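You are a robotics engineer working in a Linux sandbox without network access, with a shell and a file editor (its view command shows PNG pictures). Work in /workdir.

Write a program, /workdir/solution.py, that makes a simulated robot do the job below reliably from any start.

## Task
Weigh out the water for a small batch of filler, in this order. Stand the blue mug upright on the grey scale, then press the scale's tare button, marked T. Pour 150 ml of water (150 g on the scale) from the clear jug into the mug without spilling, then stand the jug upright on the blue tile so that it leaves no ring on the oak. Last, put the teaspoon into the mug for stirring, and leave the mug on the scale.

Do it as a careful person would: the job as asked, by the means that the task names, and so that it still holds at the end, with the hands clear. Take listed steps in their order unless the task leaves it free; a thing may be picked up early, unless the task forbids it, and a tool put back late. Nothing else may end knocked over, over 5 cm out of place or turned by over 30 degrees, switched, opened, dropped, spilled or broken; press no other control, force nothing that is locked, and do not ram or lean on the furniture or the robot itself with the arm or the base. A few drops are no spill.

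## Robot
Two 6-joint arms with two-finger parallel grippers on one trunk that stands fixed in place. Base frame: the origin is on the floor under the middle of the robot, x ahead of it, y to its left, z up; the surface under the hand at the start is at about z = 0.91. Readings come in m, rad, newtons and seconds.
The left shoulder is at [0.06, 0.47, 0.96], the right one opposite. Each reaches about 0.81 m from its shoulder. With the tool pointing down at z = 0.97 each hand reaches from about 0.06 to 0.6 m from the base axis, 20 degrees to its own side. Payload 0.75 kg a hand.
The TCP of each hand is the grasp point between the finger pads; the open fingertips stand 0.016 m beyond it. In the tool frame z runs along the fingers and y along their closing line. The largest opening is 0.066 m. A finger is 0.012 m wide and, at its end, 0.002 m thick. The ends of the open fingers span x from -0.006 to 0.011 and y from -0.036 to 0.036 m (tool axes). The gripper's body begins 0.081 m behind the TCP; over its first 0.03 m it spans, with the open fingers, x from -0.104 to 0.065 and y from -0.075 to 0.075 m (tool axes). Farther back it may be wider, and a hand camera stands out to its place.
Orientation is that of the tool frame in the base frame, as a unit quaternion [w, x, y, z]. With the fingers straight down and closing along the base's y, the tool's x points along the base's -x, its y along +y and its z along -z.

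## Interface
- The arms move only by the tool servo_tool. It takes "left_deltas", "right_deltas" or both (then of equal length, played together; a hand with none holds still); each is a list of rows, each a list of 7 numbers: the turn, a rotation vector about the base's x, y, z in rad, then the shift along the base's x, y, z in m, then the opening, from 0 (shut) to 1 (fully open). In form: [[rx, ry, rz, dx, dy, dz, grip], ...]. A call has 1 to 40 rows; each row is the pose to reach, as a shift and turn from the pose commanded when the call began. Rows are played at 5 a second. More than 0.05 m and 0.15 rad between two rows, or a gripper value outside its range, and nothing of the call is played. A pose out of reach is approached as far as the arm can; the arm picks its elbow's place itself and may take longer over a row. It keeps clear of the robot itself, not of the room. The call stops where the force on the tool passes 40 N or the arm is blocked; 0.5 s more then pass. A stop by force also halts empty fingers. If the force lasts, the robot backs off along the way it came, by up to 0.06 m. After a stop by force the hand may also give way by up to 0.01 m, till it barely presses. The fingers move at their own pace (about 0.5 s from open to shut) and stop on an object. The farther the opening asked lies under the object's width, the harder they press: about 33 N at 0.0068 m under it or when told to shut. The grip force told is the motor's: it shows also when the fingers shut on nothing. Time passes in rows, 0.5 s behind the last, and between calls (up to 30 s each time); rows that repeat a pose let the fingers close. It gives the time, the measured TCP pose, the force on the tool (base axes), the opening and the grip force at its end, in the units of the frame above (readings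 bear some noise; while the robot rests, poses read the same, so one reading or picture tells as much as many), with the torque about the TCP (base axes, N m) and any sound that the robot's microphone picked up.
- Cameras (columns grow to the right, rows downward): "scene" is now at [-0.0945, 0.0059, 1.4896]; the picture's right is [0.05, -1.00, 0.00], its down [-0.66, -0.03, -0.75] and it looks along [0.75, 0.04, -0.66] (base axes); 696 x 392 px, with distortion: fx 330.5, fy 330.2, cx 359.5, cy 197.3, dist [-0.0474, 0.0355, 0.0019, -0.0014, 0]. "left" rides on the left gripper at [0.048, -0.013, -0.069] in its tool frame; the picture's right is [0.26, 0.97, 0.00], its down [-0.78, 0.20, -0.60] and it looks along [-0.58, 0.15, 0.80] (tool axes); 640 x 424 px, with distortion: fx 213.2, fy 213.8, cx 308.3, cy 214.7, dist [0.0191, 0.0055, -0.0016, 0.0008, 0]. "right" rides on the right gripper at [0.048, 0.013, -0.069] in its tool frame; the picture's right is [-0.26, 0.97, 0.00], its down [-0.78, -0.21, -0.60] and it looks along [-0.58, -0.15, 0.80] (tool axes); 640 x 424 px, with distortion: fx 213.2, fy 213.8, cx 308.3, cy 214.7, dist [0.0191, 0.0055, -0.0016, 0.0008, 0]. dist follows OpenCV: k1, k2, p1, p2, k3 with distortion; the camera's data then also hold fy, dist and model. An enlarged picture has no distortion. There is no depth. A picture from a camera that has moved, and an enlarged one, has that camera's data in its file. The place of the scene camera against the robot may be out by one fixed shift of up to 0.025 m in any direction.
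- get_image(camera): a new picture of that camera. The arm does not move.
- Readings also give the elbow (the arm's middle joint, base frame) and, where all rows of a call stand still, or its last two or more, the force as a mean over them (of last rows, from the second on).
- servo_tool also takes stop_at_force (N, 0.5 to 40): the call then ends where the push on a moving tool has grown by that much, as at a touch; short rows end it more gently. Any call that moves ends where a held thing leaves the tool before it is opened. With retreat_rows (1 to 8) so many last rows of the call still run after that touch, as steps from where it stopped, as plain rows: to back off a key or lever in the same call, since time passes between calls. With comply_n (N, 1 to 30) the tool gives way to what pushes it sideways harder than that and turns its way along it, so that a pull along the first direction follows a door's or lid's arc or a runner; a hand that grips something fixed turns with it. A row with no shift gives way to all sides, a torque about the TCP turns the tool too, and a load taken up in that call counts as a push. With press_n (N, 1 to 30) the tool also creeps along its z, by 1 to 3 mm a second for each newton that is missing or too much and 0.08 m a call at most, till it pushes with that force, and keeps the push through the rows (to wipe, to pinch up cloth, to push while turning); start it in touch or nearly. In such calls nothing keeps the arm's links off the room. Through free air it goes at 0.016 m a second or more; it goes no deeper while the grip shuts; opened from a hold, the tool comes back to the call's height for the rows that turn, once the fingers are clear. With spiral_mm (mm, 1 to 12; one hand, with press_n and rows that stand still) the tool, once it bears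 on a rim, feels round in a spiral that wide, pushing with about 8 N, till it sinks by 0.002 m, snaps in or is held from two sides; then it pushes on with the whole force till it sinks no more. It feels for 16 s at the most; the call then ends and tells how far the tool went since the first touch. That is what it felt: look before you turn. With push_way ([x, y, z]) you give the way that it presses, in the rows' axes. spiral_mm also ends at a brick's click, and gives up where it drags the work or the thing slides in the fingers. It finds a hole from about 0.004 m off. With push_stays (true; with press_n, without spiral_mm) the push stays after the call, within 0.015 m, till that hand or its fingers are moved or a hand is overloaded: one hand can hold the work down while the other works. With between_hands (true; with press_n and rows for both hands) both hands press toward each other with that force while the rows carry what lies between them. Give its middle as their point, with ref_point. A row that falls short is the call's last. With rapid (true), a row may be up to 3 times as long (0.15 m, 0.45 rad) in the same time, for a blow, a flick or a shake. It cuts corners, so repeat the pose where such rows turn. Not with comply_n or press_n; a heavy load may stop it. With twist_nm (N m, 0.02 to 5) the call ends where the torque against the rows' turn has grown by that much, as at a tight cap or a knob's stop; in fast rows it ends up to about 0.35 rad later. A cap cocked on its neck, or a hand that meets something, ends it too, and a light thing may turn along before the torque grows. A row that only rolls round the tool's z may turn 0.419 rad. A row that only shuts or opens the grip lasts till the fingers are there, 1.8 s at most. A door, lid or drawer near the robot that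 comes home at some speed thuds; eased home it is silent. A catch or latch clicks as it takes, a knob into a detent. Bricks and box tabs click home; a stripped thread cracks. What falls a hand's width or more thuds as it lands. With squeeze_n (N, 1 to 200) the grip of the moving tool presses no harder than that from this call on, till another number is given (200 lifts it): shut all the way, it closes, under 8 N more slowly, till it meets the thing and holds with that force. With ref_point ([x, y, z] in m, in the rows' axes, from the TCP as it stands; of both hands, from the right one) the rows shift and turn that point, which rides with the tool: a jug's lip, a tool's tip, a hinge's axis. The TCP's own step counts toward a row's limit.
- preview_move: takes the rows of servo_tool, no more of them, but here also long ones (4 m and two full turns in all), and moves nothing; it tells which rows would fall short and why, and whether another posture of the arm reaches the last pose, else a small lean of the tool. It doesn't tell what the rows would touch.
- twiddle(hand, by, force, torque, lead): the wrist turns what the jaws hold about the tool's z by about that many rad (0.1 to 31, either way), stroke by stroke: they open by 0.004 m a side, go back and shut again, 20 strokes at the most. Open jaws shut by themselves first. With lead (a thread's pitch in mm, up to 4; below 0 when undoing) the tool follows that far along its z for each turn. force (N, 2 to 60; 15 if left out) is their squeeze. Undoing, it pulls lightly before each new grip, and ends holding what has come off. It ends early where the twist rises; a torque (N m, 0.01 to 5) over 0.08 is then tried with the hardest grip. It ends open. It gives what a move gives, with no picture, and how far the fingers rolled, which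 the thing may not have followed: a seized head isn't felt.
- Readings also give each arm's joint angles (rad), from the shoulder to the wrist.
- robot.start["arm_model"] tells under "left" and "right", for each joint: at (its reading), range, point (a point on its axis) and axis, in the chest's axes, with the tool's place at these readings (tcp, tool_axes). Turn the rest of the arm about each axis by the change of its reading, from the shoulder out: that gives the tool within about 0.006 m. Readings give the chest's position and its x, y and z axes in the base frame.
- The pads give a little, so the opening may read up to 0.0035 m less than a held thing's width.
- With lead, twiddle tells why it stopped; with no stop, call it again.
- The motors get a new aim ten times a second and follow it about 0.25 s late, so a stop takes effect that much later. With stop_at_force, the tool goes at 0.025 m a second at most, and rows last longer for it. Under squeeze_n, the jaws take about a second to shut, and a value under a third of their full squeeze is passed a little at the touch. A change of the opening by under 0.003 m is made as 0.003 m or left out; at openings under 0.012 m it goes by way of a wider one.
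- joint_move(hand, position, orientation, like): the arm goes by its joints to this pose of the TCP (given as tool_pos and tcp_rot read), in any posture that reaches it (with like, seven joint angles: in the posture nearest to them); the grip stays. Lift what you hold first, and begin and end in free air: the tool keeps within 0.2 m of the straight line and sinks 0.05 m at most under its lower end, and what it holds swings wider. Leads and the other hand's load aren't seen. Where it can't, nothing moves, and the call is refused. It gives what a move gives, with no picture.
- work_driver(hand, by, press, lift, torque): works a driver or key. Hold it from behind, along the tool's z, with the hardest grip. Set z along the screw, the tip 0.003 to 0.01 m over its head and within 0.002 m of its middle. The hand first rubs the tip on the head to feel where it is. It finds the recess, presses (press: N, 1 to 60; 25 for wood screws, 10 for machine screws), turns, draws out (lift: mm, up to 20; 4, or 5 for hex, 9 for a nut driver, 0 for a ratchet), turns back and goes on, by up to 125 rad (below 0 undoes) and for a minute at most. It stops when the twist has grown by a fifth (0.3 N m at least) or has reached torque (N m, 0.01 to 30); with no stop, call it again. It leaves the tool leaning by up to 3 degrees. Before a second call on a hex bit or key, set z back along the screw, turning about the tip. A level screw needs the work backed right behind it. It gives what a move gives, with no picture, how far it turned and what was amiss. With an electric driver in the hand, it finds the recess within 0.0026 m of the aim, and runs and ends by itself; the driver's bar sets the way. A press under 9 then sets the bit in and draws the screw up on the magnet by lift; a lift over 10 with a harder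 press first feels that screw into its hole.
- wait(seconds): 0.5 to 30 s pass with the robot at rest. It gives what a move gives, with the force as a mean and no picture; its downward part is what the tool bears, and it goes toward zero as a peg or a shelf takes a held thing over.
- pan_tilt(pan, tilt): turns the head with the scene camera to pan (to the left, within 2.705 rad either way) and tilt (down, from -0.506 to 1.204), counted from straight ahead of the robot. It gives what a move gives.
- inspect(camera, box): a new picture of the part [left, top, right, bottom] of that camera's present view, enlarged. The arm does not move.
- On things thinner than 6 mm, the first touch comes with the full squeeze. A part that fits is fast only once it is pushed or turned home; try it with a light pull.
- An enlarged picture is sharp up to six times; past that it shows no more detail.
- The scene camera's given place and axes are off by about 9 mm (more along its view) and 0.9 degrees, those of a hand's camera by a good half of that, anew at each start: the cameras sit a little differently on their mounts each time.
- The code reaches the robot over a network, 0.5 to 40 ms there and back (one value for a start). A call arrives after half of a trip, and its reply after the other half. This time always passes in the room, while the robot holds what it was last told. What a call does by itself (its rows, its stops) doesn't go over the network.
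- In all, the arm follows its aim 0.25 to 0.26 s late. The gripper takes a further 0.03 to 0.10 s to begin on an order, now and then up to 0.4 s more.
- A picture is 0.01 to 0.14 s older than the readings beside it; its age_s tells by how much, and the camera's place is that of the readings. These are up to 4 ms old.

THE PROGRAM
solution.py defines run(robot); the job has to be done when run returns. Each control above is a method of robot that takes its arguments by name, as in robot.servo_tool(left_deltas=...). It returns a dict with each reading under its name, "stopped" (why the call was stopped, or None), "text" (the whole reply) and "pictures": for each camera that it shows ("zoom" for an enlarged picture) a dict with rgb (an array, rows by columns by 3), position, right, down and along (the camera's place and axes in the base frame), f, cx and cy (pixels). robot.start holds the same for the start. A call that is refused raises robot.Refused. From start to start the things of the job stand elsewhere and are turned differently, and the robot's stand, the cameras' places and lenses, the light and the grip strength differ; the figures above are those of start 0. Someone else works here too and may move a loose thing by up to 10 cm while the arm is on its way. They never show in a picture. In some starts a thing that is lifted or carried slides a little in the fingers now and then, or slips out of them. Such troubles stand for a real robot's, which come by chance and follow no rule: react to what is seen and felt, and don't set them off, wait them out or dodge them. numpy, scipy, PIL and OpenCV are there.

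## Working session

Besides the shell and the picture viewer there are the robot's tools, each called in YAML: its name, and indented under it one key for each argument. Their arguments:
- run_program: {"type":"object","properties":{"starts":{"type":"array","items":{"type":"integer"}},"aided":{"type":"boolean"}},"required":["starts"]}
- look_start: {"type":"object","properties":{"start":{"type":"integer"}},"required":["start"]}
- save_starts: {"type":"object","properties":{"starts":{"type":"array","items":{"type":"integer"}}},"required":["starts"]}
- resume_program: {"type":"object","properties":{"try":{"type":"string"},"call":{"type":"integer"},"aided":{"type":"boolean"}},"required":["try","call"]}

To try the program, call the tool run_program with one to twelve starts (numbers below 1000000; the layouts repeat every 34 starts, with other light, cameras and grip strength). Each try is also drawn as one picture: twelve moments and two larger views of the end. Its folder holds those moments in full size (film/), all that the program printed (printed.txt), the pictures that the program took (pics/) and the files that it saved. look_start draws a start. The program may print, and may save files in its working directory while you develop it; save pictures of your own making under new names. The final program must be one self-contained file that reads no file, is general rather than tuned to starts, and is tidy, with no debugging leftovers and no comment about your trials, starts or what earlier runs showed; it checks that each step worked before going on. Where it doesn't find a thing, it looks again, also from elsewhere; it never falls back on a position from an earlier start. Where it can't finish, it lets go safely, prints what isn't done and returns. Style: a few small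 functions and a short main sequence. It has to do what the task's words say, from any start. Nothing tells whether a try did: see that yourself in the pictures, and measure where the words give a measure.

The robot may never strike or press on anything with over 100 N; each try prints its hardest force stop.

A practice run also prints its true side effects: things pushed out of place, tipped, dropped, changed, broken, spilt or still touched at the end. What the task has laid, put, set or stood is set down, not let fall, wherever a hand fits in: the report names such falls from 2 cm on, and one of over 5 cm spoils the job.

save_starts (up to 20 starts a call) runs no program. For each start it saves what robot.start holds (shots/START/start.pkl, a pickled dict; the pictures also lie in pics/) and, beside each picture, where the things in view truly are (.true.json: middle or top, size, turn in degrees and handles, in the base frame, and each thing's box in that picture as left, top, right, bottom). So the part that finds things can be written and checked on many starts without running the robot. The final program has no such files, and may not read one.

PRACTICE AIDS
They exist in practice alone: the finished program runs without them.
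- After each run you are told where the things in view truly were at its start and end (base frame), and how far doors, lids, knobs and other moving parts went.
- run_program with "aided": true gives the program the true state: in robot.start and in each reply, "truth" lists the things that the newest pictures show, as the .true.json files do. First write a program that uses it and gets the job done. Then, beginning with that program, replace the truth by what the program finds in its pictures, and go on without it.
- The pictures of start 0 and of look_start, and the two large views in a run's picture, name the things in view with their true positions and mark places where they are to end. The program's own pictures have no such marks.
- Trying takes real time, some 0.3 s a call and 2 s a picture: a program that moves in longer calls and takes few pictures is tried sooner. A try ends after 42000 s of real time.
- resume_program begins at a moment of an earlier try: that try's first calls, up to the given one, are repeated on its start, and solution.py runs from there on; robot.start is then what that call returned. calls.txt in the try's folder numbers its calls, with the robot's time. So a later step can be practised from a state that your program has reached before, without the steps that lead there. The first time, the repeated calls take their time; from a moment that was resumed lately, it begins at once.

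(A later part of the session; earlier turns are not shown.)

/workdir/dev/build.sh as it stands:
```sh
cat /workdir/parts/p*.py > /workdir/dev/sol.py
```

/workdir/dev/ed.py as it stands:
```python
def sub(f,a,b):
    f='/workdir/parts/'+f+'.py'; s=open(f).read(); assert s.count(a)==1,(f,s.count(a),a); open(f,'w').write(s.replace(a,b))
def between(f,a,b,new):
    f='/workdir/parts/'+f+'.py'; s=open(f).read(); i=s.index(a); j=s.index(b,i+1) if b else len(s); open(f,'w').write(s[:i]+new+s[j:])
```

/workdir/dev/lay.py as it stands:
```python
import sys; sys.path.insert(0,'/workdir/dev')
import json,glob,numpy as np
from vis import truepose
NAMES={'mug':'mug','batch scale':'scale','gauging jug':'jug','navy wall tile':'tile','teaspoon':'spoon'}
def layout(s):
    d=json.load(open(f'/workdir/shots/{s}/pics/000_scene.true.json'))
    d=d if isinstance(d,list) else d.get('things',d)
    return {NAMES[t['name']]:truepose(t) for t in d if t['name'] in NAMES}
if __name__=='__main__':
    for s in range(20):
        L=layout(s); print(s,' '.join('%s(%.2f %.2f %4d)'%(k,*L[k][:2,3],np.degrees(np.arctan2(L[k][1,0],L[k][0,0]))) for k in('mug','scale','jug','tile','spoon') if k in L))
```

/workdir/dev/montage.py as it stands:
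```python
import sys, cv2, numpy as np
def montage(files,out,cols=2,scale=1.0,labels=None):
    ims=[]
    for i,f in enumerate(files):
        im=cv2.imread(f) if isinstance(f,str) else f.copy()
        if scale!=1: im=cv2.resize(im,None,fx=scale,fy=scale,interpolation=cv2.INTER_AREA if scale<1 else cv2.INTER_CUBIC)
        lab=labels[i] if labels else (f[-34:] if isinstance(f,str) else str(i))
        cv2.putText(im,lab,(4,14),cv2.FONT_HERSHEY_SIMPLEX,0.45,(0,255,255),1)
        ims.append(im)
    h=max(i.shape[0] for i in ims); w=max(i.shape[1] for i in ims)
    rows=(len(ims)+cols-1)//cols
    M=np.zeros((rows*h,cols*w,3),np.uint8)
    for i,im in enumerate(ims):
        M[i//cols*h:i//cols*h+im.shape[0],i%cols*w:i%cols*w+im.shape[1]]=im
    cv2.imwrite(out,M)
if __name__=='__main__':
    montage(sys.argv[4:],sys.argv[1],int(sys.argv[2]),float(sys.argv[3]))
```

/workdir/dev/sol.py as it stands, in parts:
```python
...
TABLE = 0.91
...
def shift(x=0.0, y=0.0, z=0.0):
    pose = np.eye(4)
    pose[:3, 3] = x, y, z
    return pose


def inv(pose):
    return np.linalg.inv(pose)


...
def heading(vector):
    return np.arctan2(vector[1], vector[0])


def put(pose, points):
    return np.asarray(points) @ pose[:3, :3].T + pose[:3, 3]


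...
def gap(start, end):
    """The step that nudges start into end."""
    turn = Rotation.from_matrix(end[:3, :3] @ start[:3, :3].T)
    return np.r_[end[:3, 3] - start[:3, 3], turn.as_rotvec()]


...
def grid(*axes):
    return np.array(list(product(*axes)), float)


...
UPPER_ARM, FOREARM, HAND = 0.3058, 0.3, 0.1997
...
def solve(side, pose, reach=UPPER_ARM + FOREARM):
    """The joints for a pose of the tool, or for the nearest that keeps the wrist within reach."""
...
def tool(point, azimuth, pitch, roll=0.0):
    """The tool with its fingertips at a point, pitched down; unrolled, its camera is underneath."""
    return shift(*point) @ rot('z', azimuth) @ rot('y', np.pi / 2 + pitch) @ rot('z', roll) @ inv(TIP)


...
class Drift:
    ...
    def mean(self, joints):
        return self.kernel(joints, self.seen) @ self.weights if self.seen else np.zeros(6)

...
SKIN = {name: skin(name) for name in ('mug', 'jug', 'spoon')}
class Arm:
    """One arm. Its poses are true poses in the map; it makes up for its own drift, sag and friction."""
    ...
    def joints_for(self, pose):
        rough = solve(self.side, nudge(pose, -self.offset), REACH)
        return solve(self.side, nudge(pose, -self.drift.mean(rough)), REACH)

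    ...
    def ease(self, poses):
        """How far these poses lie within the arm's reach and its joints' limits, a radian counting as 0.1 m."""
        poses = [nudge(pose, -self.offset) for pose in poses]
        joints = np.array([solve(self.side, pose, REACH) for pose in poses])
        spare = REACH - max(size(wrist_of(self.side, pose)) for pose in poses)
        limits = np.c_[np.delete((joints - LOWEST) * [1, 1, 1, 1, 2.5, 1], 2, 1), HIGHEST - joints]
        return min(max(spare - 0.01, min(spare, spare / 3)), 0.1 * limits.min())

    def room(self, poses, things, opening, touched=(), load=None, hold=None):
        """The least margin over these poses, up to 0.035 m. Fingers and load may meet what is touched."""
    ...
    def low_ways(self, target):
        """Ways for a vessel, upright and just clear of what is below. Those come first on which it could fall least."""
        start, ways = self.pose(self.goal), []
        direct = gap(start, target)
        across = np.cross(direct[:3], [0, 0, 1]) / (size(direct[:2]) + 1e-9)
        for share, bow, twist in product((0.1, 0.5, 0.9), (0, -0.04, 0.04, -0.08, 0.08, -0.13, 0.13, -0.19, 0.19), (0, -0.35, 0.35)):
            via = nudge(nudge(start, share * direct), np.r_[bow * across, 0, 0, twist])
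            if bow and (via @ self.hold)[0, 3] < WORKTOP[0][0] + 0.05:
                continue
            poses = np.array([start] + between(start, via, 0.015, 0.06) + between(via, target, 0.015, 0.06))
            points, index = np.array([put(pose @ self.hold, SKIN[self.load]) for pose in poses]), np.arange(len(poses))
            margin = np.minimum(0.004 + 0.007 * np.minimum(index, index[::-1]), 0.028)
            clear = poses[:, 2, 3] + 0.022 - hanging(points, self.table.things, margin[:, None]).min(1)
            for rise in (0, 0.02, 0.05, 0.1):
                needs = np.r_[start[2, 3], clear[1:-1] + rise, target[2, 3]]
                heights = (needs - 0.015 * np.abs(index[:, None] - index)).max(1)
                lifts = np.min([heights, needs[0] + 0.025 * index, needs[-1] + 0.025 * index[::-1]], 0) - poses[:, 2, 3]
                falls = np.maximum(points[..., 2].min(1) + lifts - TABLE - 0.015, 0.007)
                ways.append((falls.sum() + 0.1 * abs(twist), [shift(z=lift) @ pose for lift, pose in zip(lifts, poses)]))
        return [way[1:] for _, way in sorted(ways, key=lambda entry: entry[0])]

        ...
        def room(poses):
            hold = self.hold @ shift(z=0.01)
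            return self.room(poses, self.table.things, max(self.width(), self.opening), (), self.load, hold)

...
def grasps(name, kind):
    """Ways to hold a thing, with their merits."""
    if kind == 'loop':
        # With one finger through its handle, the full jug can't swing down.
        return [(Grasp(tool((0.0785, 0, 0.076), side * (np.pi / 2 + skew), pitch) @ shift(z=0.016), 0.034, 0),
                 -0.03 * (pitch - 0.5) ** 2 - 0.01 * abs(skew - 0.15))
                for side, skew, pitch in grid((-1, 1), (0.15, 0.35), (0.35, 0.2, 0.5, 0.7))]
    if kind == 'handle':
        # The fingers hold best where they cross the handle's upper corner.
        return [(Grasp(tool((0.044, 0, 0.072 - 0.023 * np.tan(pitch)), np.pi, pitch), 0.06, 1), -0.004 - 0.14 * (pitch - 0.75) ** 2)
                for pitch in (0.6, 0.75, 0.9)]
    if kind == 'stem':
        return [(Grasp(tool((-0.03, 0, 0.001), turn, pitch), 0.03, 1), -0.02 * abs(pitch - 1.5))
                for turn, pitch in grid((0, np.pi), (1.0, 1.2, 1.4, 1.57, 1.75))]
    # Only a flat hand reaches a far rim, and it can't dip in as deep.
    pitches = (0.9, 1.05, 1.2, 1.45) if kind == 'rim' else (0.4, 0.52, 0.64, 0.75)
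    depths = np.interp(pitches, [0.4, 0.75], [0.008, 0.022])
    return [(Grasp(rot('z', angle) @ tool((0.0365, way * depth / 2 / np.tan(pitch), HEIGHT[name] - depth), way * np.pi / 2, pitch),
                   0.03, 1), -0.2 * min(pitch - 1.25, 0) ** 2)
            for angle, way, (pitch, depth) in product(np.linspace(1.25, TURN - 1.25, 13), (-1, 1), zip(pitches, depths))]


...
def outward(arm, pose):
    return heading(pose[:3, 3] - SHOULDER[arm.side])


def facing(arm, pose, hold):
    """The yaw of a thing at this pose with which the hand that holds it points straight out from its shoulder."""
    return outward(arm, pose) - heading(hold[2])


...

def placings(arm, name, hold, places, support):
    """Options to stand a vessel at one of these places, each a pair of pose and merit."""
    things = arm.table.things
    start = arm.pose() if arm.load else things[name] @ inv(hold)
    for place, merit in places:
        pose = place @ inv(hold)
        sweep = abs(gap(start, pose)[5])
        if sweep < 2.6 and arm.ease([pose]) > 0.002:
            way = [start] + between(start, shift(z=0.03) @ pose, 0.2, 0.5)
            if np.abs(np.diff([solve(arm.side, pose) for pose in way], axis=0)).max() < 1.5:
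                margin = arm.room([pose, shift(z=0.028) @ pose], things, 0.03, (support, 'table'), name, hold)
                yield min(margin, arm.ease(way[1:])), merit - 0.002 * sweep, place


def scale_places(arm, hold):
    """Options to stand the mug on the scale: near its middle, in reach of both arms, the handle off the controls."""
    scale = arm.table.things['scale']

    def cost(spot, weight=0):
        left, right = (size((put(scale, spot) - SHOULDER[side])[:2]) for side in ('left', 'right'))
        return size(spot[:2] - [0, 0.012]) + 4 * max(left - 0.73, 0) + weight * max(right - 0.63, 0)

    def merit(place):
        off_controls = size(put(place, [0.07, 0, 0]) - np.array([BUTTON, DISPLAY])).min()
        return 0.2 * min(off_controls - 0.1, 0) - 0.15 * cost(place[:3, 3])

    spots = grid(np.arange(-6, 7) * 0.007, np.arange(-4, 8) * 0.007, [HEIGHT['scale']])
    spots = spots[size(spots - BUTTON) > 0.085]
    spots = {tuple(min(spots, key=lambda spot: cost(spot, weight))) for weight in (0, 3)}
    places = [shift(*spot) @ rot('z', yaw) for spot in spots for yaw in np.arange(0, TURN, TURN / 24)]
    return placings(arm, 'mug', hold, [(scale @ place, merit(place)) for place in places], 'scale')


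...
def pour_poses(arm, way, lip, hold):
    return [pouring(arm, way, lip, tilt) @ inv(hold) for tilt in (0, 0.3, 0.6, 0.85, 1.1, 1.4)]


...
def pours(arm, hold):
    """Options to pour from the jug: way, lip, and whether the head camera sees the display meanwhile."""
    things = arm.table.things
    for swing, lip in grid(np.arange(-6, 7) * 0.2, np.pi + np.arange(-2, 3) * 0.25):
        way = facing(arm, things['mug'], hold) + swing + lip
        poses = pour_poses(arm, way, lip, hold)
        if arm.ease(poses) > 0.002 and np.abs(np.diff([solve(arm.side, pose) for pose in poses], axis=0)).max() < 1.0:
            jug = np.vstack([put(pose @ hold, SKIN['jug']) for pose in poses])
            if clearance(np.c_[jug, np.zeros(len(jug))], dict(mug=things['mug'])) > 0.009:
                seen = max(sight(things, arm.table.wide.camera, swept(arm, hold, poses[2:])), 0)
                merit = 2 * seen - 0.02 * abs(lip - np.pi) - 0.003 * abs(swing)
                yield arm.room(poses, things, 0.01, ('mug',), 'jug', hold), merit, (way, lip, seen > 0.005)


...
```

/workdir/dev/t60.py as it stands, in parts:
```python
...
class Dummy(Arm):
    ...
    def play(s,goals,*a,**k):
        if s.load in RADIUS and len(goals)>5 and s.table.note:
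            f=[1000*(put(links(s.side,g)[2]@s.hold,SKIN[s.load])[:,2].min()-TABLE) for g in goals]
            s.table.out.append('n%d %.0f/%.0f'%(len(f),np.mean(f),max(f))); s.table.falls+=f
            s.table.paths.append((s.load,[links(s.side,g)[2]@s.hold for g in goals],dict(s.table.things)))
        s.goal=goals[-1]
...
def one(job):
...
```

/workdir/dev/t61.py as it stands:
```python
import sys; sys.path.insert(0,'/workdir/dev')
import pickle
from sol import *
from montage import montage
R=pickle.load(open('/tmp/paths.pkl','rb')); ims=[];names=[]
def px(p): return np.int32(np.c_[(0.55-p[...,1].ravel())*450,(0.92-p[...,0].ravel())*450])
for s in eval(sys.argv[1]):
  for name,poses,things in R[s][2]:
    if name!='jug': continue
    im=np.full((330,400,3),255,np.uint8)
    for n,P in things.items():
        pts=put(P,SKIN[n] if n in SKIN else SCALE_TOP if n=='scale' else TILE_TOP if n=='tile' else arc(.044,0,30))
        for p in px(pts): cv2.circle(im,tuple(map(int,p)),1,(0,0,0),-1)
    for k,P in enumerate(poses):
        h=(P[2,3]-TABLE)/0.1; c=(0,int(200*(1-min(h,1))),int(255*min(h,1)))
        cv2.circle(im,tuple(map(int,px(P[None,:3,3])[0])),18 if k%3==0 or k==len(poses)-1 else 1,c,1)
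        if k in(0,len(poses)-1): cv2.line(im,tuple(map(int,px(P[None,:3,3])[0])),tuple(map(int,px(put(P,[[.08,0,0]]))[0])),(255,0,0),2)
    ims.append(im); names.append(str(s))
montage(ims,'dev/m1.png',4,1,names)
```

```bash
cd /workdir; cp -r parts dev/parts_ctx10; cat > /tmp/e1.py <<'EOF'
import sys; sys.path.insert(0,'dev')
from ed import *
sub('p6','''    """The yaw of a thing at this pose with which the hand that holds it points straight out from its shoulder."""
    return outward(arm, pose) - heading(hold[2])
''','''    """The yaw of a thing at this pose with which the wrist that holds it lies between it and the shoulder."""
    return outward(arm, pose) - heading(-put(inv(hold), [0, 0, -HAND]))
''')
between('p6','def placings(','def scale_places(','''def passage(arm, name, hold, pose):
    """How easily the arm brings a vessel straight from where it is to this pose of the tool."""
    start = arm.pose() if arm.load else shift(z=0.022) @ arm.table.things[name] @ inv(hold)
    way = [start] + between(start, pose, 0.07, 0.3)
    jump = np.abs(np.diff([solve(arm.side, pose) for pose in way], axis=0)).max()
    return arm.ease(way[1:]) if jump < 0.9 and abs(gap(start, pose)[5]) < 2.6 else -1


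def placings(arm, name, hold, places, support):
    """Options to stand a vessel at one of these places, each a pair of pose and merit."""
    things = arm.table.things
    for place, merit in places:
        pose = place @ inv(hold)
        if arm.ease([pose]) > 0.002 and (ease := passage(arm, name, hold, shift(z=0.03) @ pose)) > 0.002:
            margin = arm.room([pose, shift(z=0.028) @ pose], things, 0.03, (support, 'table'), name, hold)
            sweep = gap(arm.pose() @ hold if arm.load else things[name], place)[5]
            yield min(margin, ease), merit - 0.002 * abs(sweep), place


''')
sub('p6','''                yield arm.room(poses, things, 0.01, ('mug',), 'jug', hold), merit, (way, lip, seen > 0.005)''',
'''                margin = min(arm.room(poses, things, 0.01, ('mug',), 'jug', hold), passage(arm, 'jug', hold, poses[0]))
                yield margin, merit, (way, lip, seen > 0.005)''')
sub('p6',"(0.35, 0.2, 0.5, 0.7)","(0.35, 0.5, 0.7)")
sub('p6',"(0, 0.3, 0.6, 0.85, 1.1, 1.4)","(0, 0.3, 0.6, 0.85, 1.1, 1.35)")
sub('p5',"[1, 1, 1, 1, 2.5, 1]","[1, 1, 1, 1, 1.5, 1]")
EOF
python /tmp/e1.py; sh dev/build.sh; time OMP_NUM_THREADS=1 python dev/t60.py "[0]"
```

```text
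 0/0  ok r mug p0.75, n18 32/41, l jug p0.50 loop+1.72, n24 34/53, n38 43/125, r spoon p1.40 5s
 1/0  ok r mug p0.75, n16 22/22, r mug p0.60, n19 36/41, l jug p1.20, n6 22/22, l jug p0.35 loop-1.72, n20 28/53, n12 32/41, r spoon p1.57 7s
 2/0  ok r mug p1.20, n32 22/22, r mug p0.60, n17 37/41, l jug p0.70 loop-1.72, n22 33/53, n14 36/41, l spoon p1.40 9s
 3/0  ok r mug p0.90, n14 33/41, l jug p1.20, n36 22/22, l jug p0.35 loop-1.72, n20 32/53, n14 35/41, r spoon p1.57 11s
 4/0  ok r mug p1.05, n16 22/22, r mug p0.75, n22 31/41, l jug p0.35 loop-1.72, n22 29/53, n20 31/41, l spoon p1.40 8s
 5/0  ok r mug p0.75, n22 32/41, l jug p1.05, n25 22/22, l jug p0.35 loop-1.72, n18 28/53, n16 29/41, r spoon p1.40 9s
 7/0  ok r mug p0.90, n16 32/41, l jug p0.35 loop+1.72, n20 39/53, n25 37/41, r spoon p1.20 5s
 6/0  ok r mug p1.45, n25 22/22, r mug p0.75, n22 32/41, l jug p0.70 loop+1.72, n30 34/53, n32 34/75, l spoon p1.40 10s
 9/0  ok r mug p1.05, n22 22/22, r mug p0.60, n21 33/41, l jug p0.70 loop-1.72, n24 31/53, n16 31/41, l spoon p1.40 6s
 8/0  ok r mug p1.20, n26 22/22, r mug p0.60, n18 34/41, l jug p0.50 loop-1.92, n16 31/53, n14 32/41, r spoon p1.20 7s
10/0  ok r mug p0.75, n20 32/41, l jug p0.70 loop-1.72, n26 28/53, n24 29/41, l spoon p1.40 3s
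11/0  ok r mug p0.75, n13 38/41, l jug p0.50 loop-1.72, n22 28/53, n14 35/41, r spoon p1.20 3s
12/0  ok r mug p0.75, n14 38/41, l jug p0.50 loop-1.92, n34 27/53, n16 33/41, r spoon p1.40 3s
13/0  ok r mug p1.05, n19 36/41, l jug p1.20, n22 22/22, l jug p0.35 loop-1.92, n12 33/53, n12 34/41, r spoon p1.40 5s
14/0  ok r mug p0.75, n17 38/41, l jug p0.35 loop+1.92, n16 32/53, n29 28/41, l spoon p1.00 4s
16/0  ok r mug p0.90, n16 33/41, l jug p0.50 loop+1.72, n26 29/53, n34 31/41, r spoon p1.40 4s
15/0  ok r mug p1.20, n19 35/41, l jug p1.45, n24 22/22, l jug p0.50 loop-1.72, n16 32/53, n16 32/41, r spoon p1.40 9s
17/0  ok r mug p1.05, n19 22/22, r mug p0.75, n20 33/41, l jug p0.35 loop+1.72, n26 28/53, n30 97/135, r spoon p1.40 6s
18/0  ok r mug p0.60, n22 30/41, l jug p0.50 loop-1.92, n19 33/53, n16 34/41, l spoon p1.40 3s
19/0  ok r mug p1.20, n22 34/41, l jug p1.20, n14 22/22, l jug p0.35 loop-1.92, n20 27/53, n6 46/50, r spoon p1.40 6s
20 of 20 falls mean 32 >50: 0.04 >70: 0.02 n 74
real	1m5.406s
user	1m46.955s
sys	0m0.697s
```

```bash
cd /workdir; python dev/t61.py "[0,6,17,19,16]"
```

```text
(no output)
```

View /workdir/dev/m1.png

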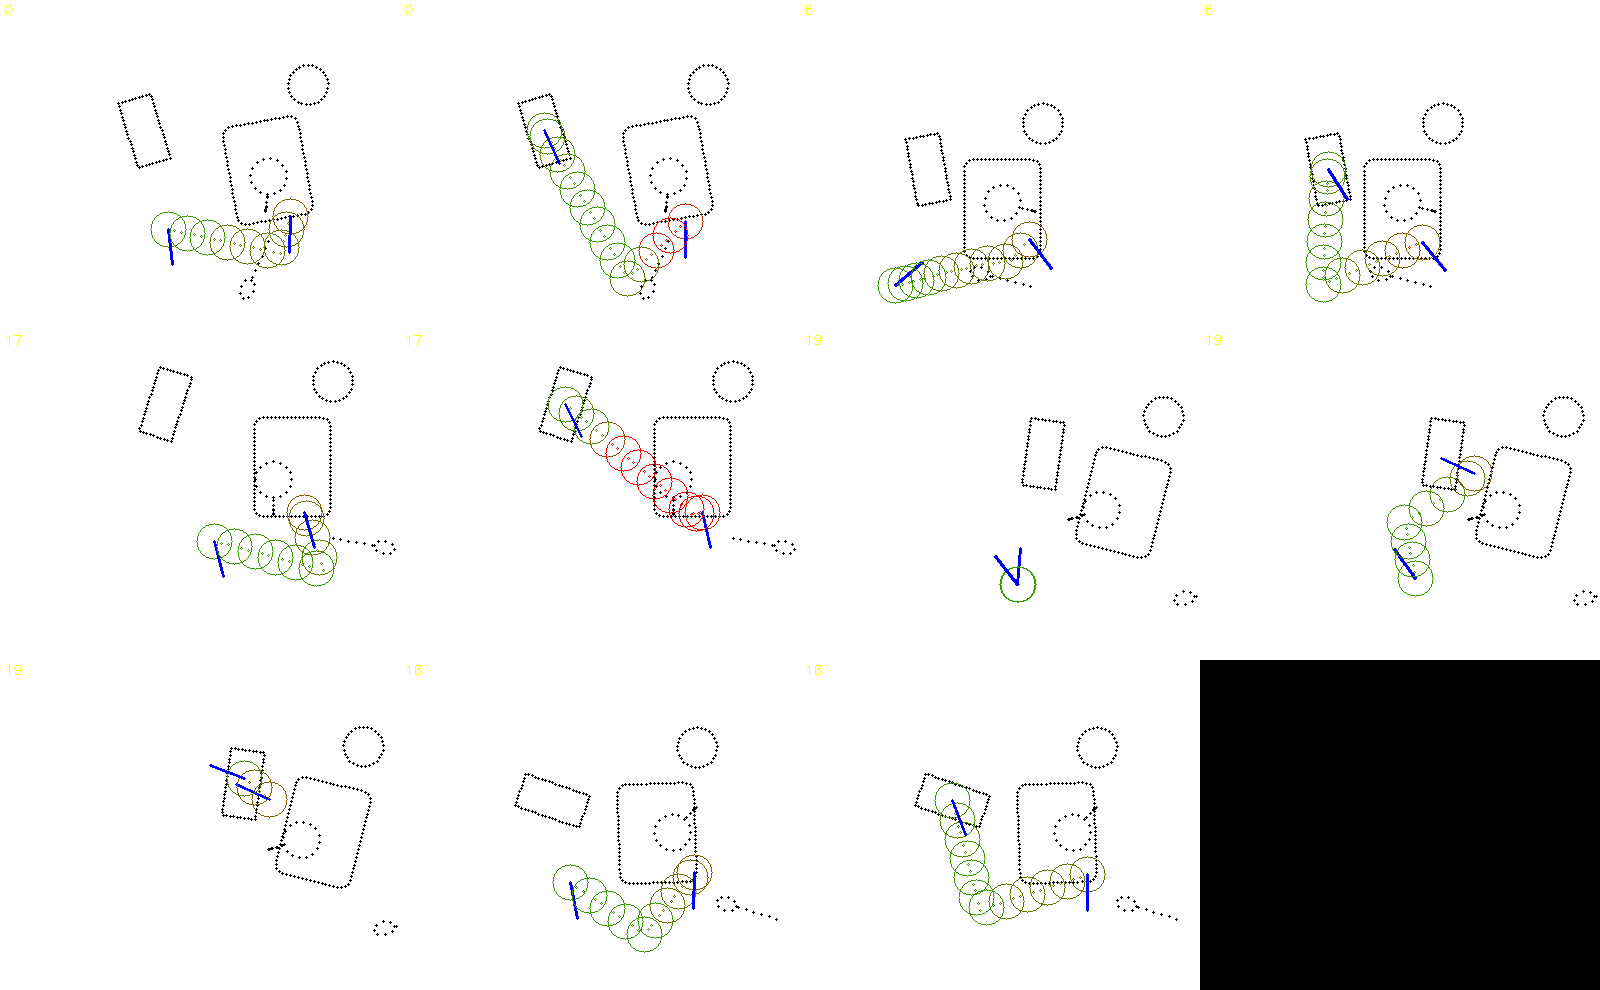

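```bash
cd /workdir; cat > /tmp/e1.py <<'EOF'
import sys; sys.path.insert(0,'dev')
from ed import *
sub('p5',"for share, bow, twist in product((0.1, 0.5, 0.9), (0, -0.04, 0.04, -0.08, 0.08, -0.13, 0.13, -0.19, 0.19), (0, -0.35, 0.35)):",
"for share, bow, twist in grid((0.1, 0.3, 0.5, 0.9), np.arange(-5, 6) * 0.04, (0, -0.35, 0.35)):")
EOF
python /tmp/e1.py; sh dev/build.sh; time OMP_NUM_THREADS=1 python dev/t60.py "[0]" | cut -c1-150 | grep -E "^ ?(0|6|17|19|7|14|16)/|of"
```

```text
 0/0  ok r mug p0.75, n18 32/41, l jug p0.50 loop+1.72, n24 34/53, n40 42/125, r spoon p1.40 5s
 7/0  ok r mug p0.90, n16 32/41, l jug p0.35 loop+1.72, n20 39/53, n25 37/41, r spoon p1.20 4s
 6/0  ok r mug p1.45, n25 22/22, r mug p0.75, n22 32/41, l jug p0.70 loop+1.72, n30 30/53, n34 32/60, l spoon p1.40 9s
14/0  ok r mug p0.75, n17 38/41, l jug p0.35 loop+1.92, n15 32/53, n26 30/41, l spoon p1.00 4s
16/0  ok r mug p0.90, n16 32/41, l jug p0.50 loop+1.72, n26 29/53, n36 31/41, r spoon p1.40 4s
17/0  ok r mug p1.05, n19 22/22, r mug p0.75, n20 33/41, l jug p0.35 loop+1.72, n25 30/53, n30 97/135, r spoon p1.40 6s
19/0  ok r mug p1.20, n22 34/41, l jug p1.20, n14 22/22, l jug p0.35 loop-1.92, n20 27/53, n6 46/50, r spoon p1.40 7s
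20 of 20 falls mean 32 >50: 0.04 >70: 0.02 n 74
real	1m0.302s
user	1m49.096s
sys	0m0.605s
```

```bash
cd /workdir; cat > dev/t73.py <<'EOF'
import sys; sys.path.insert(0,'/workdir/dev')
from t60 import *
import t60
lw=Arm.low_ways
def spy(self,target):
    ways=lw(self,target)
    if self.load=='jug' and self.table.wet:
        hold=self.hold@shift(z=0.01); R=lambda p:self.room(p,self.table.things,0.006,(),self.load,hold)
        print('ends',R([self.pose()]),R([target]), np.round(self.goal,2), np.round(self.joints_for(target),2))
        for w in ways[:400:8]:
            f=[1000*(put(p@self.hold,SKIN['jug'])[:,2].min()-TABLE) for p in w]
            print(len(w),'%.0f/%.0f'%(np.mean(f),max(f)),'room %.3f ease %.3f'%(R(w),self.ease(w)))
    return ways
Arm.low_ways=spy
one((int(sys.argv[1]),0))
EOF
python dev/t73.py 17 | head -40
```

```text
ends 0.021107483053104795 0.030000000000000034 [-0.97  0.91  0.78 -0.65  0.29  0.69] [-0.32  0.95  0.79 -1.22  0.65  1.39]
37 47/125 room -0.052 ease -0.052
32 59/135 room -0.048 ease -0.048
34 61/125 room 0.006 ease 0.006
41 55/135 room -0.002 ease -0.002
28 79/135 room -0.013 ease -0.013
29 81/135 room 0.008 ease 0.026
30 79/135 room -0.000 ease -0.000
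41 63/145 room -0.044 ease -0.044
37 70/135 room -0.101 ease -0.101
28 88/155 room -0.020 ease -0.020
26 95/135 room 0.000 ease 0.000
27 93/135 room 0.001 ease 0.001
28 91/135 room -0.021 ease -0.021
41 67/135 room -0.117 ease -0.117
28 94/135 room -0.014 ease -0.014
29 92/135 room 0.009 ease 0.030
29 93/135 room -0.033 ease -0.033
30 93/135 room 0.014 ease 0.031
32 90/135 room -0.072 ease -0.072
30 97/155 room 0.000 ease 0.020
28 104/155 room 0.003 ease 0.022
31 95/135 room -0.014 ease -0.014
26 112/155 room -0.007 ease -0.007
28 108/155 room -0.011 ease -0.011
28 108/155 room -0.005 ease -0.005
28 111/155 room -0.022 ease -0.022
28 111/155 room -0.042 ease -0.042
32 100/155 room -0.104 ease -0.104
29 110/155 room -0.041 ease -0.041
37 91/155 room -0.084 ease -0.084
30 112/155 room -0.058 ease -0.058
34 101/155 room -0.101 ease -0.101
27 125/185 room 0.000 ease 0.004
31 112/155 room 0.004 ease 0.004
27 129/185 room 0.000 ease 0.003
38 96/185 room -0.048 ease -0.048
41 91/157 room -0.190 ease -0.190
34 108/185 room 0.010 ease 0.028
28 130/185 room -0.085 ease -0.085
```

```bash
cd /workdir; cat dev/t65.py; OMP_NUM_THREADS=1 python dev/t65.py; grep -n "SPOON" parts/p2.py; sed -n '/^SPOON_BOWL/,/^def /p' parts/p2.py | head -20
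```

```text
import sys; sys.path.insert(0,'/workdir/dev')
from dbg import *
d='/workdir/runs/047_start10/'
table,_,_=pickle.load(open(d+'ck_add_spoon.pkl','rb'))
for sp in (flat(.413,.041,np.radians(-164)),flat(.537,.137,np.radians(-131))):
  table.things['spoon']=sp
  for arm in table.arms:
    for g,m in grasps('spoon','stem'):
        pr=pick_room(arm,'spoon',sp,g); mg,w,p=top(dips(arm,inv(g.pose)))
        o='%s z(%.2f %.2f) x%.0f pick %.0f dip %.0f merit %.1f'%(arm.side,g.pose[0,2],g.pose[2,2],g.pose[0,0],1000*pr,1000*mg,1000*(m+w))
        if p is not None: o+=' pitch %.2f j%s spoon z %s'%(np.arcsin(-p[2,2]),solve(arm.side,p).round(2).tolist(),(p@inv(g.pose))[:3,2].round(2).tolist())
        if pr>-0.03: print(o)
  print()
left z(0.00 -1.00) x-1 pick -16 dip 18 merit -3.4 pitch 0.12 j[-0.67, 0.93, 0.9, -1.93, 0.36, -1.14] spoon z [-0.53, 0.84, 0.12]
left z(-0.18 -0.98) x-1 pick 1 dip 10 merit -8.9 pitch 0.06 j[-0.6, 1.07, 0.68, -1.71, 0.67, -1.35] spoon z [-0.29, 0.93, 0.24]
left z(-0.54 -0.84) x1 pick 4 dip -1000 merit -10.0
left z(-0.36 -0.93) x1 pick 3 dip 5 merit -9.2 pitch -0.13 j[-0.85, 1.02, 0.91, 2.51, 0.59, -2.55] spoon z [-0.85, 0.48, 0.24]
left z(-0.17 -0.99) x1 pick 1 dip 14 merit -5.2 pitch 0.07 j[-0.85, 0.96, 0.87, 2.06, 0.39, -2.12] spoon z [-0.85, 0.48, 0.24]
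left z(-0.00 -1.00) x1 pick -17 dip 18 merit -3.4 pitch 0.12 j[-0.86, 0.93, 0.89, 1.9, 0.36, -1.97] spoon z [-0.87, 0.49, 0.12]
right z(-0.54 -0.84) x1 pick 4 dip -1000 merit -10.0
right z(-0.36 -0.93) x1 pick -16 dip 5 merit -9.2 pitch -0.13 j[0.79, 0.88, 1.19, -2.6, 0.71, 2.66] spoon z [-0.88, -0.42, 0.24]

left z(0.00 -1.00) x-1 pick -26 dip 18 merit -3.4 pitch 0.12 j[-0.67, 0.93, 0.9, -1.93, 0.36, -1.14] spoon z [-0.53, 0.84, 0.12]
left z(-0.18 -0.98) x-1 pick -20 dip 10 merit -8.9 pitch 0.06 j[-0.6, 1.07, 0.68, -1.71, 0.67, -1.35] spoon z [-0.29, 0.93, 0.24]
left z(-0.54 -0.84) x1 pick -11 dip -1000 merit -10.0
left z(-0.36 -0.93) x1 pick -15 dip 5 merit -9.2 pitch -0.13 j[-0.85, 1.02, 0.91, 2.51, 0.59, -2.55] spoon z [-0.85, 0.48, 0.24]
left z(-0.17 -0.99) x1 pick -21 dip 14 merit -5.2 pitch 0.07 j[-0.85, 0.96, 0.87, 2.06, 0.39, -2.12] spoon z [-0.85, 0.48, 0.24]
left z(-0.00 -1.00) x1 pick -27 dip 18 merit -3.4 pitch 0.12 j[-0.86, 0.93, 0.89, 1.9, 0.36, -1.97] spoon z [-0.87, 0.49, 0.12]

10:SPOON_BOWL = arc(1, 0, 25) * [0.0225, 0.0145, 0] + [0.048, 0, 0.009]
11:SPOON_SIDE = through([[-0.068, 0.004, 0.001], [-0.05, 0.0045, 0.001], [-0.03, 0.004, 0.003],
13:SPOON_END = arc(0.004, 0.001, 7, 1.9, 4.4) - [0.066, 0, 0]
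73:        edges = curves(SPOON_BOWL, SPOON_SIDE, SPOON_SIDE * [1, -1, 1], SPOON_END)
90:        bowl, stem = SPOON_BOWL[:-1:2] - [0.048, 0, 0], SPOON_SIDE[::2] * [1, 0, 1] - [0.048, 0, 0]
SPOON_BOWL = arc(1, 0, 25) * [0.0225, 0.0145, 0] + [0.048, 0, 0.009]
SPOON_SIDE = through([[-0.068, 0.004, 0.001], [-0.05, 0.0045, 0.001], [-0.03, 0.004, 0.003],
                      [0.0, 0.0026, 0.009], [0.02, 0.002, 0.012]], 0.006)
SPOON_END = arc(0.004, 0.001, 7, 1.9, 4.4) - [0.066, 0, 0]
SCALE_TOP = outline(0.17, 0.22, 0.02, 0.0175, 0.009)
SCALE_FACE = [outline(0.06, 0.024, 0.0005, 0, 0.004) + DISPLAY, arc(0.009, -0.0015, 13) + BUTTON]
TILE_TOP = outline(0.15, 0.075, 0.0005, 0.008, 0.008)


def curves(*lines):
```

```bash
cd /workdir; cat dev/dbg.py | head -120; grep -n "spoon" runs/048_start46/log.txt | cut -c1-220 | head -40
```

```text
import sys; sys.path.insert(0,'/workdir/dev')
import sol, numpy as np, cv2, pickle, time
T0=time.time()
from sol import *
np.set_printoptions(precision=1,suppress=True,linewidth=200)
N={'mug':'mug','scale':'batch scale','jug':'gauging jug','tile':'navy wall tile','spoon':'teaspoon'}
def tpose(t):
    c=np.array(t['centre']); yaw=np.radians(t['yaw']); off={'mug':0.019,'gauging jug':0.023}.get(t['name'],0)
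    return flat(c[0]-off*np.cos(yaw),c[1]-off*np.sin(yaw),yaw,t['foot_top_z'][0])
def truths(robot): return {t['name']:t for t in robot.get_image(camera='scene').get('truth',[])}
def align(things,tr):
    ns=[n for n in('mug','scale','jug','tile') if N[n] in tr]
    A=np.array([things[n][:2,3] for n in ns]); B=np.array([tpose(tr[N[n]])[:2,3] for n in ns])
    a,b=A-A.mean(0),B-B.mean(0); th=np.arctan2((a[:,0]*b[:,1]-a[:,1]*b[:,0]).sum(),(a*b).sum())
    return shift(*B.mean(0))@rot('z',th)@shift(*-A.mean(0))
MID=dict(mug=[.019,0,.0475],jug=[.023,0,.06],spoon=[0,0,.007],scale=[0,0,.009],tile=[0,0,.004])
def compare(robot,A,name,P,tag=''):
    t=truths(robot).get(N[name])
    if t: P=A@P; print('   #',tag,name,'belief-truth',1000*(put(P,MID[name])-t['centre']),'yaw %.0f/%.0f tilt %.1f/%.0f'%(np.degrees(heading(P[:,0])),t['yaw'],np.degrees(np.arccos(min(1,P[2,2]))),t['tilt']))

class Spy:
    """logs all calls into log.txt"""
    def __init__(s,robot,n=0):
        s.r,s.start,s.Refused,s.n,s.f=robot,robot.start,robot.Refused,n,open('log.txt','w',buffering=1)
    def note(s,*a): print('  ',*a,file=s.f)
    table=None
    def __getattr__(s,m):
        def call(**k):
            r=getattr(s.r,m)(**k); s.n+=1; line='%d %s'%(s.n,m)
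            if 'time' in r: s.t=r['time']; line+=' t%.1f'%r['time']
            if 'camera' in k: line+=' '+k['camera']
            for side in('left','right'):
                if side+'_deltas' in k:
                    line+=' %s n%d p%s F%s w%.1f'%(side[0],len(k[side+'_deltas']),1000*np.array(r[side+'_tool_pos']),np.array(r[side+'_force']),1000*r[side+'_grip_width'])
            if m=='servo_tool' and 'truth' in r and getattr(s,'table',None):
                for a in s.table.arms:
                    t={t['name']:t for t in r['truth']}.get(N.get(a.load))
                    if t and a.side+'_deltas' in k:
                        P=shift(*r[a.side+'_tool_pos']); P[:3,:3]=Rotation.from_quat(np.roll(r[a.side+'_tcp_rot'],-1)).as_matrix()
                        line+=' H%s t%d f%d'%(np.round(1000*put(inv(P),t['centre'])).astype(int),t['tilt'],1000*t['foot_top_z'][0])
            if m=='servo_tool' and getattr(s,'table',None):
                for a in s.table.arms:
                    if a.side+'_deltas' in k:
                        P=shift(*r[a.side+'_tool_pos']); P[:3,:3]=Rotation.from_quat(np.roll(r[a.side+'_tcp_rot'],-1)).as_matrix()
                        cmd=[solve(a.side,nudge(a.sent,np.roll(np.array(row[:6]),3))) for row in k[a.side+'_deltas']]
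                        with open('joints.pkl','ab') as f: pickle.dump(dict(n=s.n,side=a.side,cmd=np.array(cmd),q=solve(a.side,P),raw=r.get(a.side+'_joint angles'),F=r[a.side+'_force'],M=r[a.side+'_moment'],load=a.load,stop=r.get('stopped'),goal=a.goal,sag=a.sag.copy(),slack=a.slack.copy()),f)
            if r.get('stopped'): line+=' STOP '+str(r['stopped'])+' '+str([(k,v) for k,v in r.items() if 'sound' in k or 'grip_force' in k])
            for l in r.get('text','').split('\n'):
                if 'sound' in l or 'heard' in l: line+=' | '+l
            print(line,file=s.f); return r
        return call
def checkpoint(tag,table,extra=None):
    r=table.robot; objs=[table]+table.arms
    for o in objs: o.robot=None
    views,table.views=table.views,{k:None for k in table.views}; table.tried=None
    pickle.dump((table,extra,r.n),open('ck_%s.pkl'%tag,'wb')); table.views=views
    for o in objs: o.robot=r
    r.note('CHECKPOINT',tag,r.n)
def restore(path,robot):
    table,extra,n=pickle.load(open(path,'rb')); robot=Spy(robot,n)
    for o in [table]+table.arms: o.robot=robot
    return robot,table,extra
def overlay(view,items,fn,scale=1):
    im=cv2.resize(view.rgb,None,fx=scale,fy=scale)[...,::-1].copy()
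    for (name,pose),c in zip(items,[(0,255,0),(0,0,255),(255,0,255),(0,255,255)]*3):
        e=edges_of(name,pose,view.camera); e=e[e[:,2]<5]
        for p in view.project(e[:,:3]): cv2.circle(im,(int((p[0]+.5)*scale),int((p[1]+.5)*scale)),1,c,-1)
    m=cv2.resize(view.mask,im.shape[1::-1],interpolation=0)>0; im[m]=im[m]*0.6+np.array([0,40,0])
    cv2.imwrite(fn,im)

def instrument(robot,aided=False):
    """wrap sol's functions with notes; returns the Spy"""
    spy=robot if isinstance(robot,Spy) else Spy(robot); S={}
    def wrap(obj,name,show=None,before=False):
        f=getattr(obj,name)
        def g(*a,**k):
            if before: spy.note('>>',name,*[x for x in a if isinstance(x,str)])
            r=f(*a,**k)
            if show: spy.note('--',name,show(r,*a))
            return r
        g.__doc__=f.__doc__; setattr(obj,name,g)
    def xy(P): return '(%.0f %.0f %.0f y%.0f t%.0f)'%(*(1000*P[:3,3]),np.degrees(heading(P[:,0])),np.degrees(np.arccos(min(1,P[2,2]))))
    wrap(sol,'match',lambda r,v,n,p:'%s %s'%(n,r and round(r,2)))
    wrap(sol,'read_display',lambda r,*a:'%.2f %d'%r)
    wrap(sol,'register',lambda r,v,t,p,c:'%s n%d %s'%(list(t) if len(t)==1 else '',r[2],1000*gap(shift(*p),r[0]@shift(*p))))
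    wrap(sol,'locate',lambda r,v,n,*a:'%s %s %.2f'%(n,xy(r[0]),r[1]))
    wrap(Table,'search',lambda r,t,n,e:'%s %s'%(n,r and xy(t.things[n])))
    wrap(Table,'update',lambda r,t,n:'%s %s %s'%(n,r,xy(t.things[n])))
    def tr(r,a):
        P=a.pose()@a.hold; o='%.0f '%(1000*r)+xy(P)
        if aided and 'A' in S:
            t=truths(spy).get(N[a.load]); P=S['A']@P
            if t: o+=' ERR %s yaw %.0f tilt %.0f'%(1000*(put(P,MID[a.load])-t['centre']),t['yaw'],t['tilt'])
        return o
    wrap(Arm,'track',tr); wrap(Arm,'descend',lambda r,a,p,*_:1000*gap(p,a.pose()))
    for n in('take','set_down','release','put_back','recover','turn_handle','stream','weigh','watch'): wrap(sol,n,None,True)
    sp=sol.spin
    def spin(views,name,pose,*a):
        r=sp(views,name,pose,*a)
        if len(views)>1: pickle.dump((views,name,pose),open('spin_%d.pkl'%spy.n,'wb')); spy.note('-- spin',name,xy(pose),xy(r))
        return r
    sol.spin=spin
    at=sol.attempt
    def attempt(step,table):
        spy.note('== STEP',step.__doc__,'wall %.0f cpu %.0f'%(time.time()-T0,time.process_time()))
        if aided and 'A' not in S and len(table.things)>3: S['A']=align(table.things,truths(spy))
        spy.table=table; checkpoint(step.__name__,table); return at(step,table)
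    sol.attempt=attempt
    return spy
def resume(robot,run,tag,aided=False):
    spy,table,_=restore('/workdir/runs/%s/ck_%s.pkl'%(run,tag),robot); instrument(spy,aided)
    steps=[survey,stand_mug,tare,pour,stand_jug,add_spoon]; steps=steps[[s.__name__ for s in steps].index(tag):]
    return table,steps
def picture(path):
    import json
    d=json.load(open(path.replace('.png','.json'))); d=d.get('camera',d) if isinstance(d.get('camera'),dict) else d
    d['rgb']=cv2.imread(path)[...,::-1].copy()
    for k in('position','right','down','along','dist'):
        if k in d: d[k]=np.array(d[k])
    return d
31:   -- locate spoon (411 -79 910 y118 t0) 0.83
33:   -- locate spoon (256 -100 910 y-103 t0) 0.09
35:   -- locate spoon (257 -130 910 y101 t0) 0.05
36:   -- search spoon (411 -79 910 y118 t0)
345:   == STEP put the teaspoon into the mug wall 348 cpu 25
346:   CHECKPOINT add_spoon 199
352:   -- match spoon 0.78
353:   -- locate spoon (412 -80 910 y118 t0) 0.77
354:   -- update spoon True (412 -80 910 y118 t0)
355:   >> take spoon
362:   -- match spoon 0.77
363:   -- match spoon 0.5
372:   -- match spoon 0.76
373:   -- match spoon 0.68
388:   -- match spoon 0.78
389:   -- match spoon 0.77
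428:   -- locate spoon (803 340 910 y-154 t0) 0.17
430:   -- locate spoon (415 -83 910 y119 t0) 0.61
432:   -- locate spoon (256 -117 910 y-103 t0) 0.08
433:   -- search spoon (415 -83 910 y119 t0)
434:   >> take spoon
441:   -- match spoon 0.61
442:   -- match spoon 0.7
448:   -- match spoon 0.66
449:   -- match spoon 0.78
465:   -- match spoon 0.71
466:   -- match spoon 0.6
```

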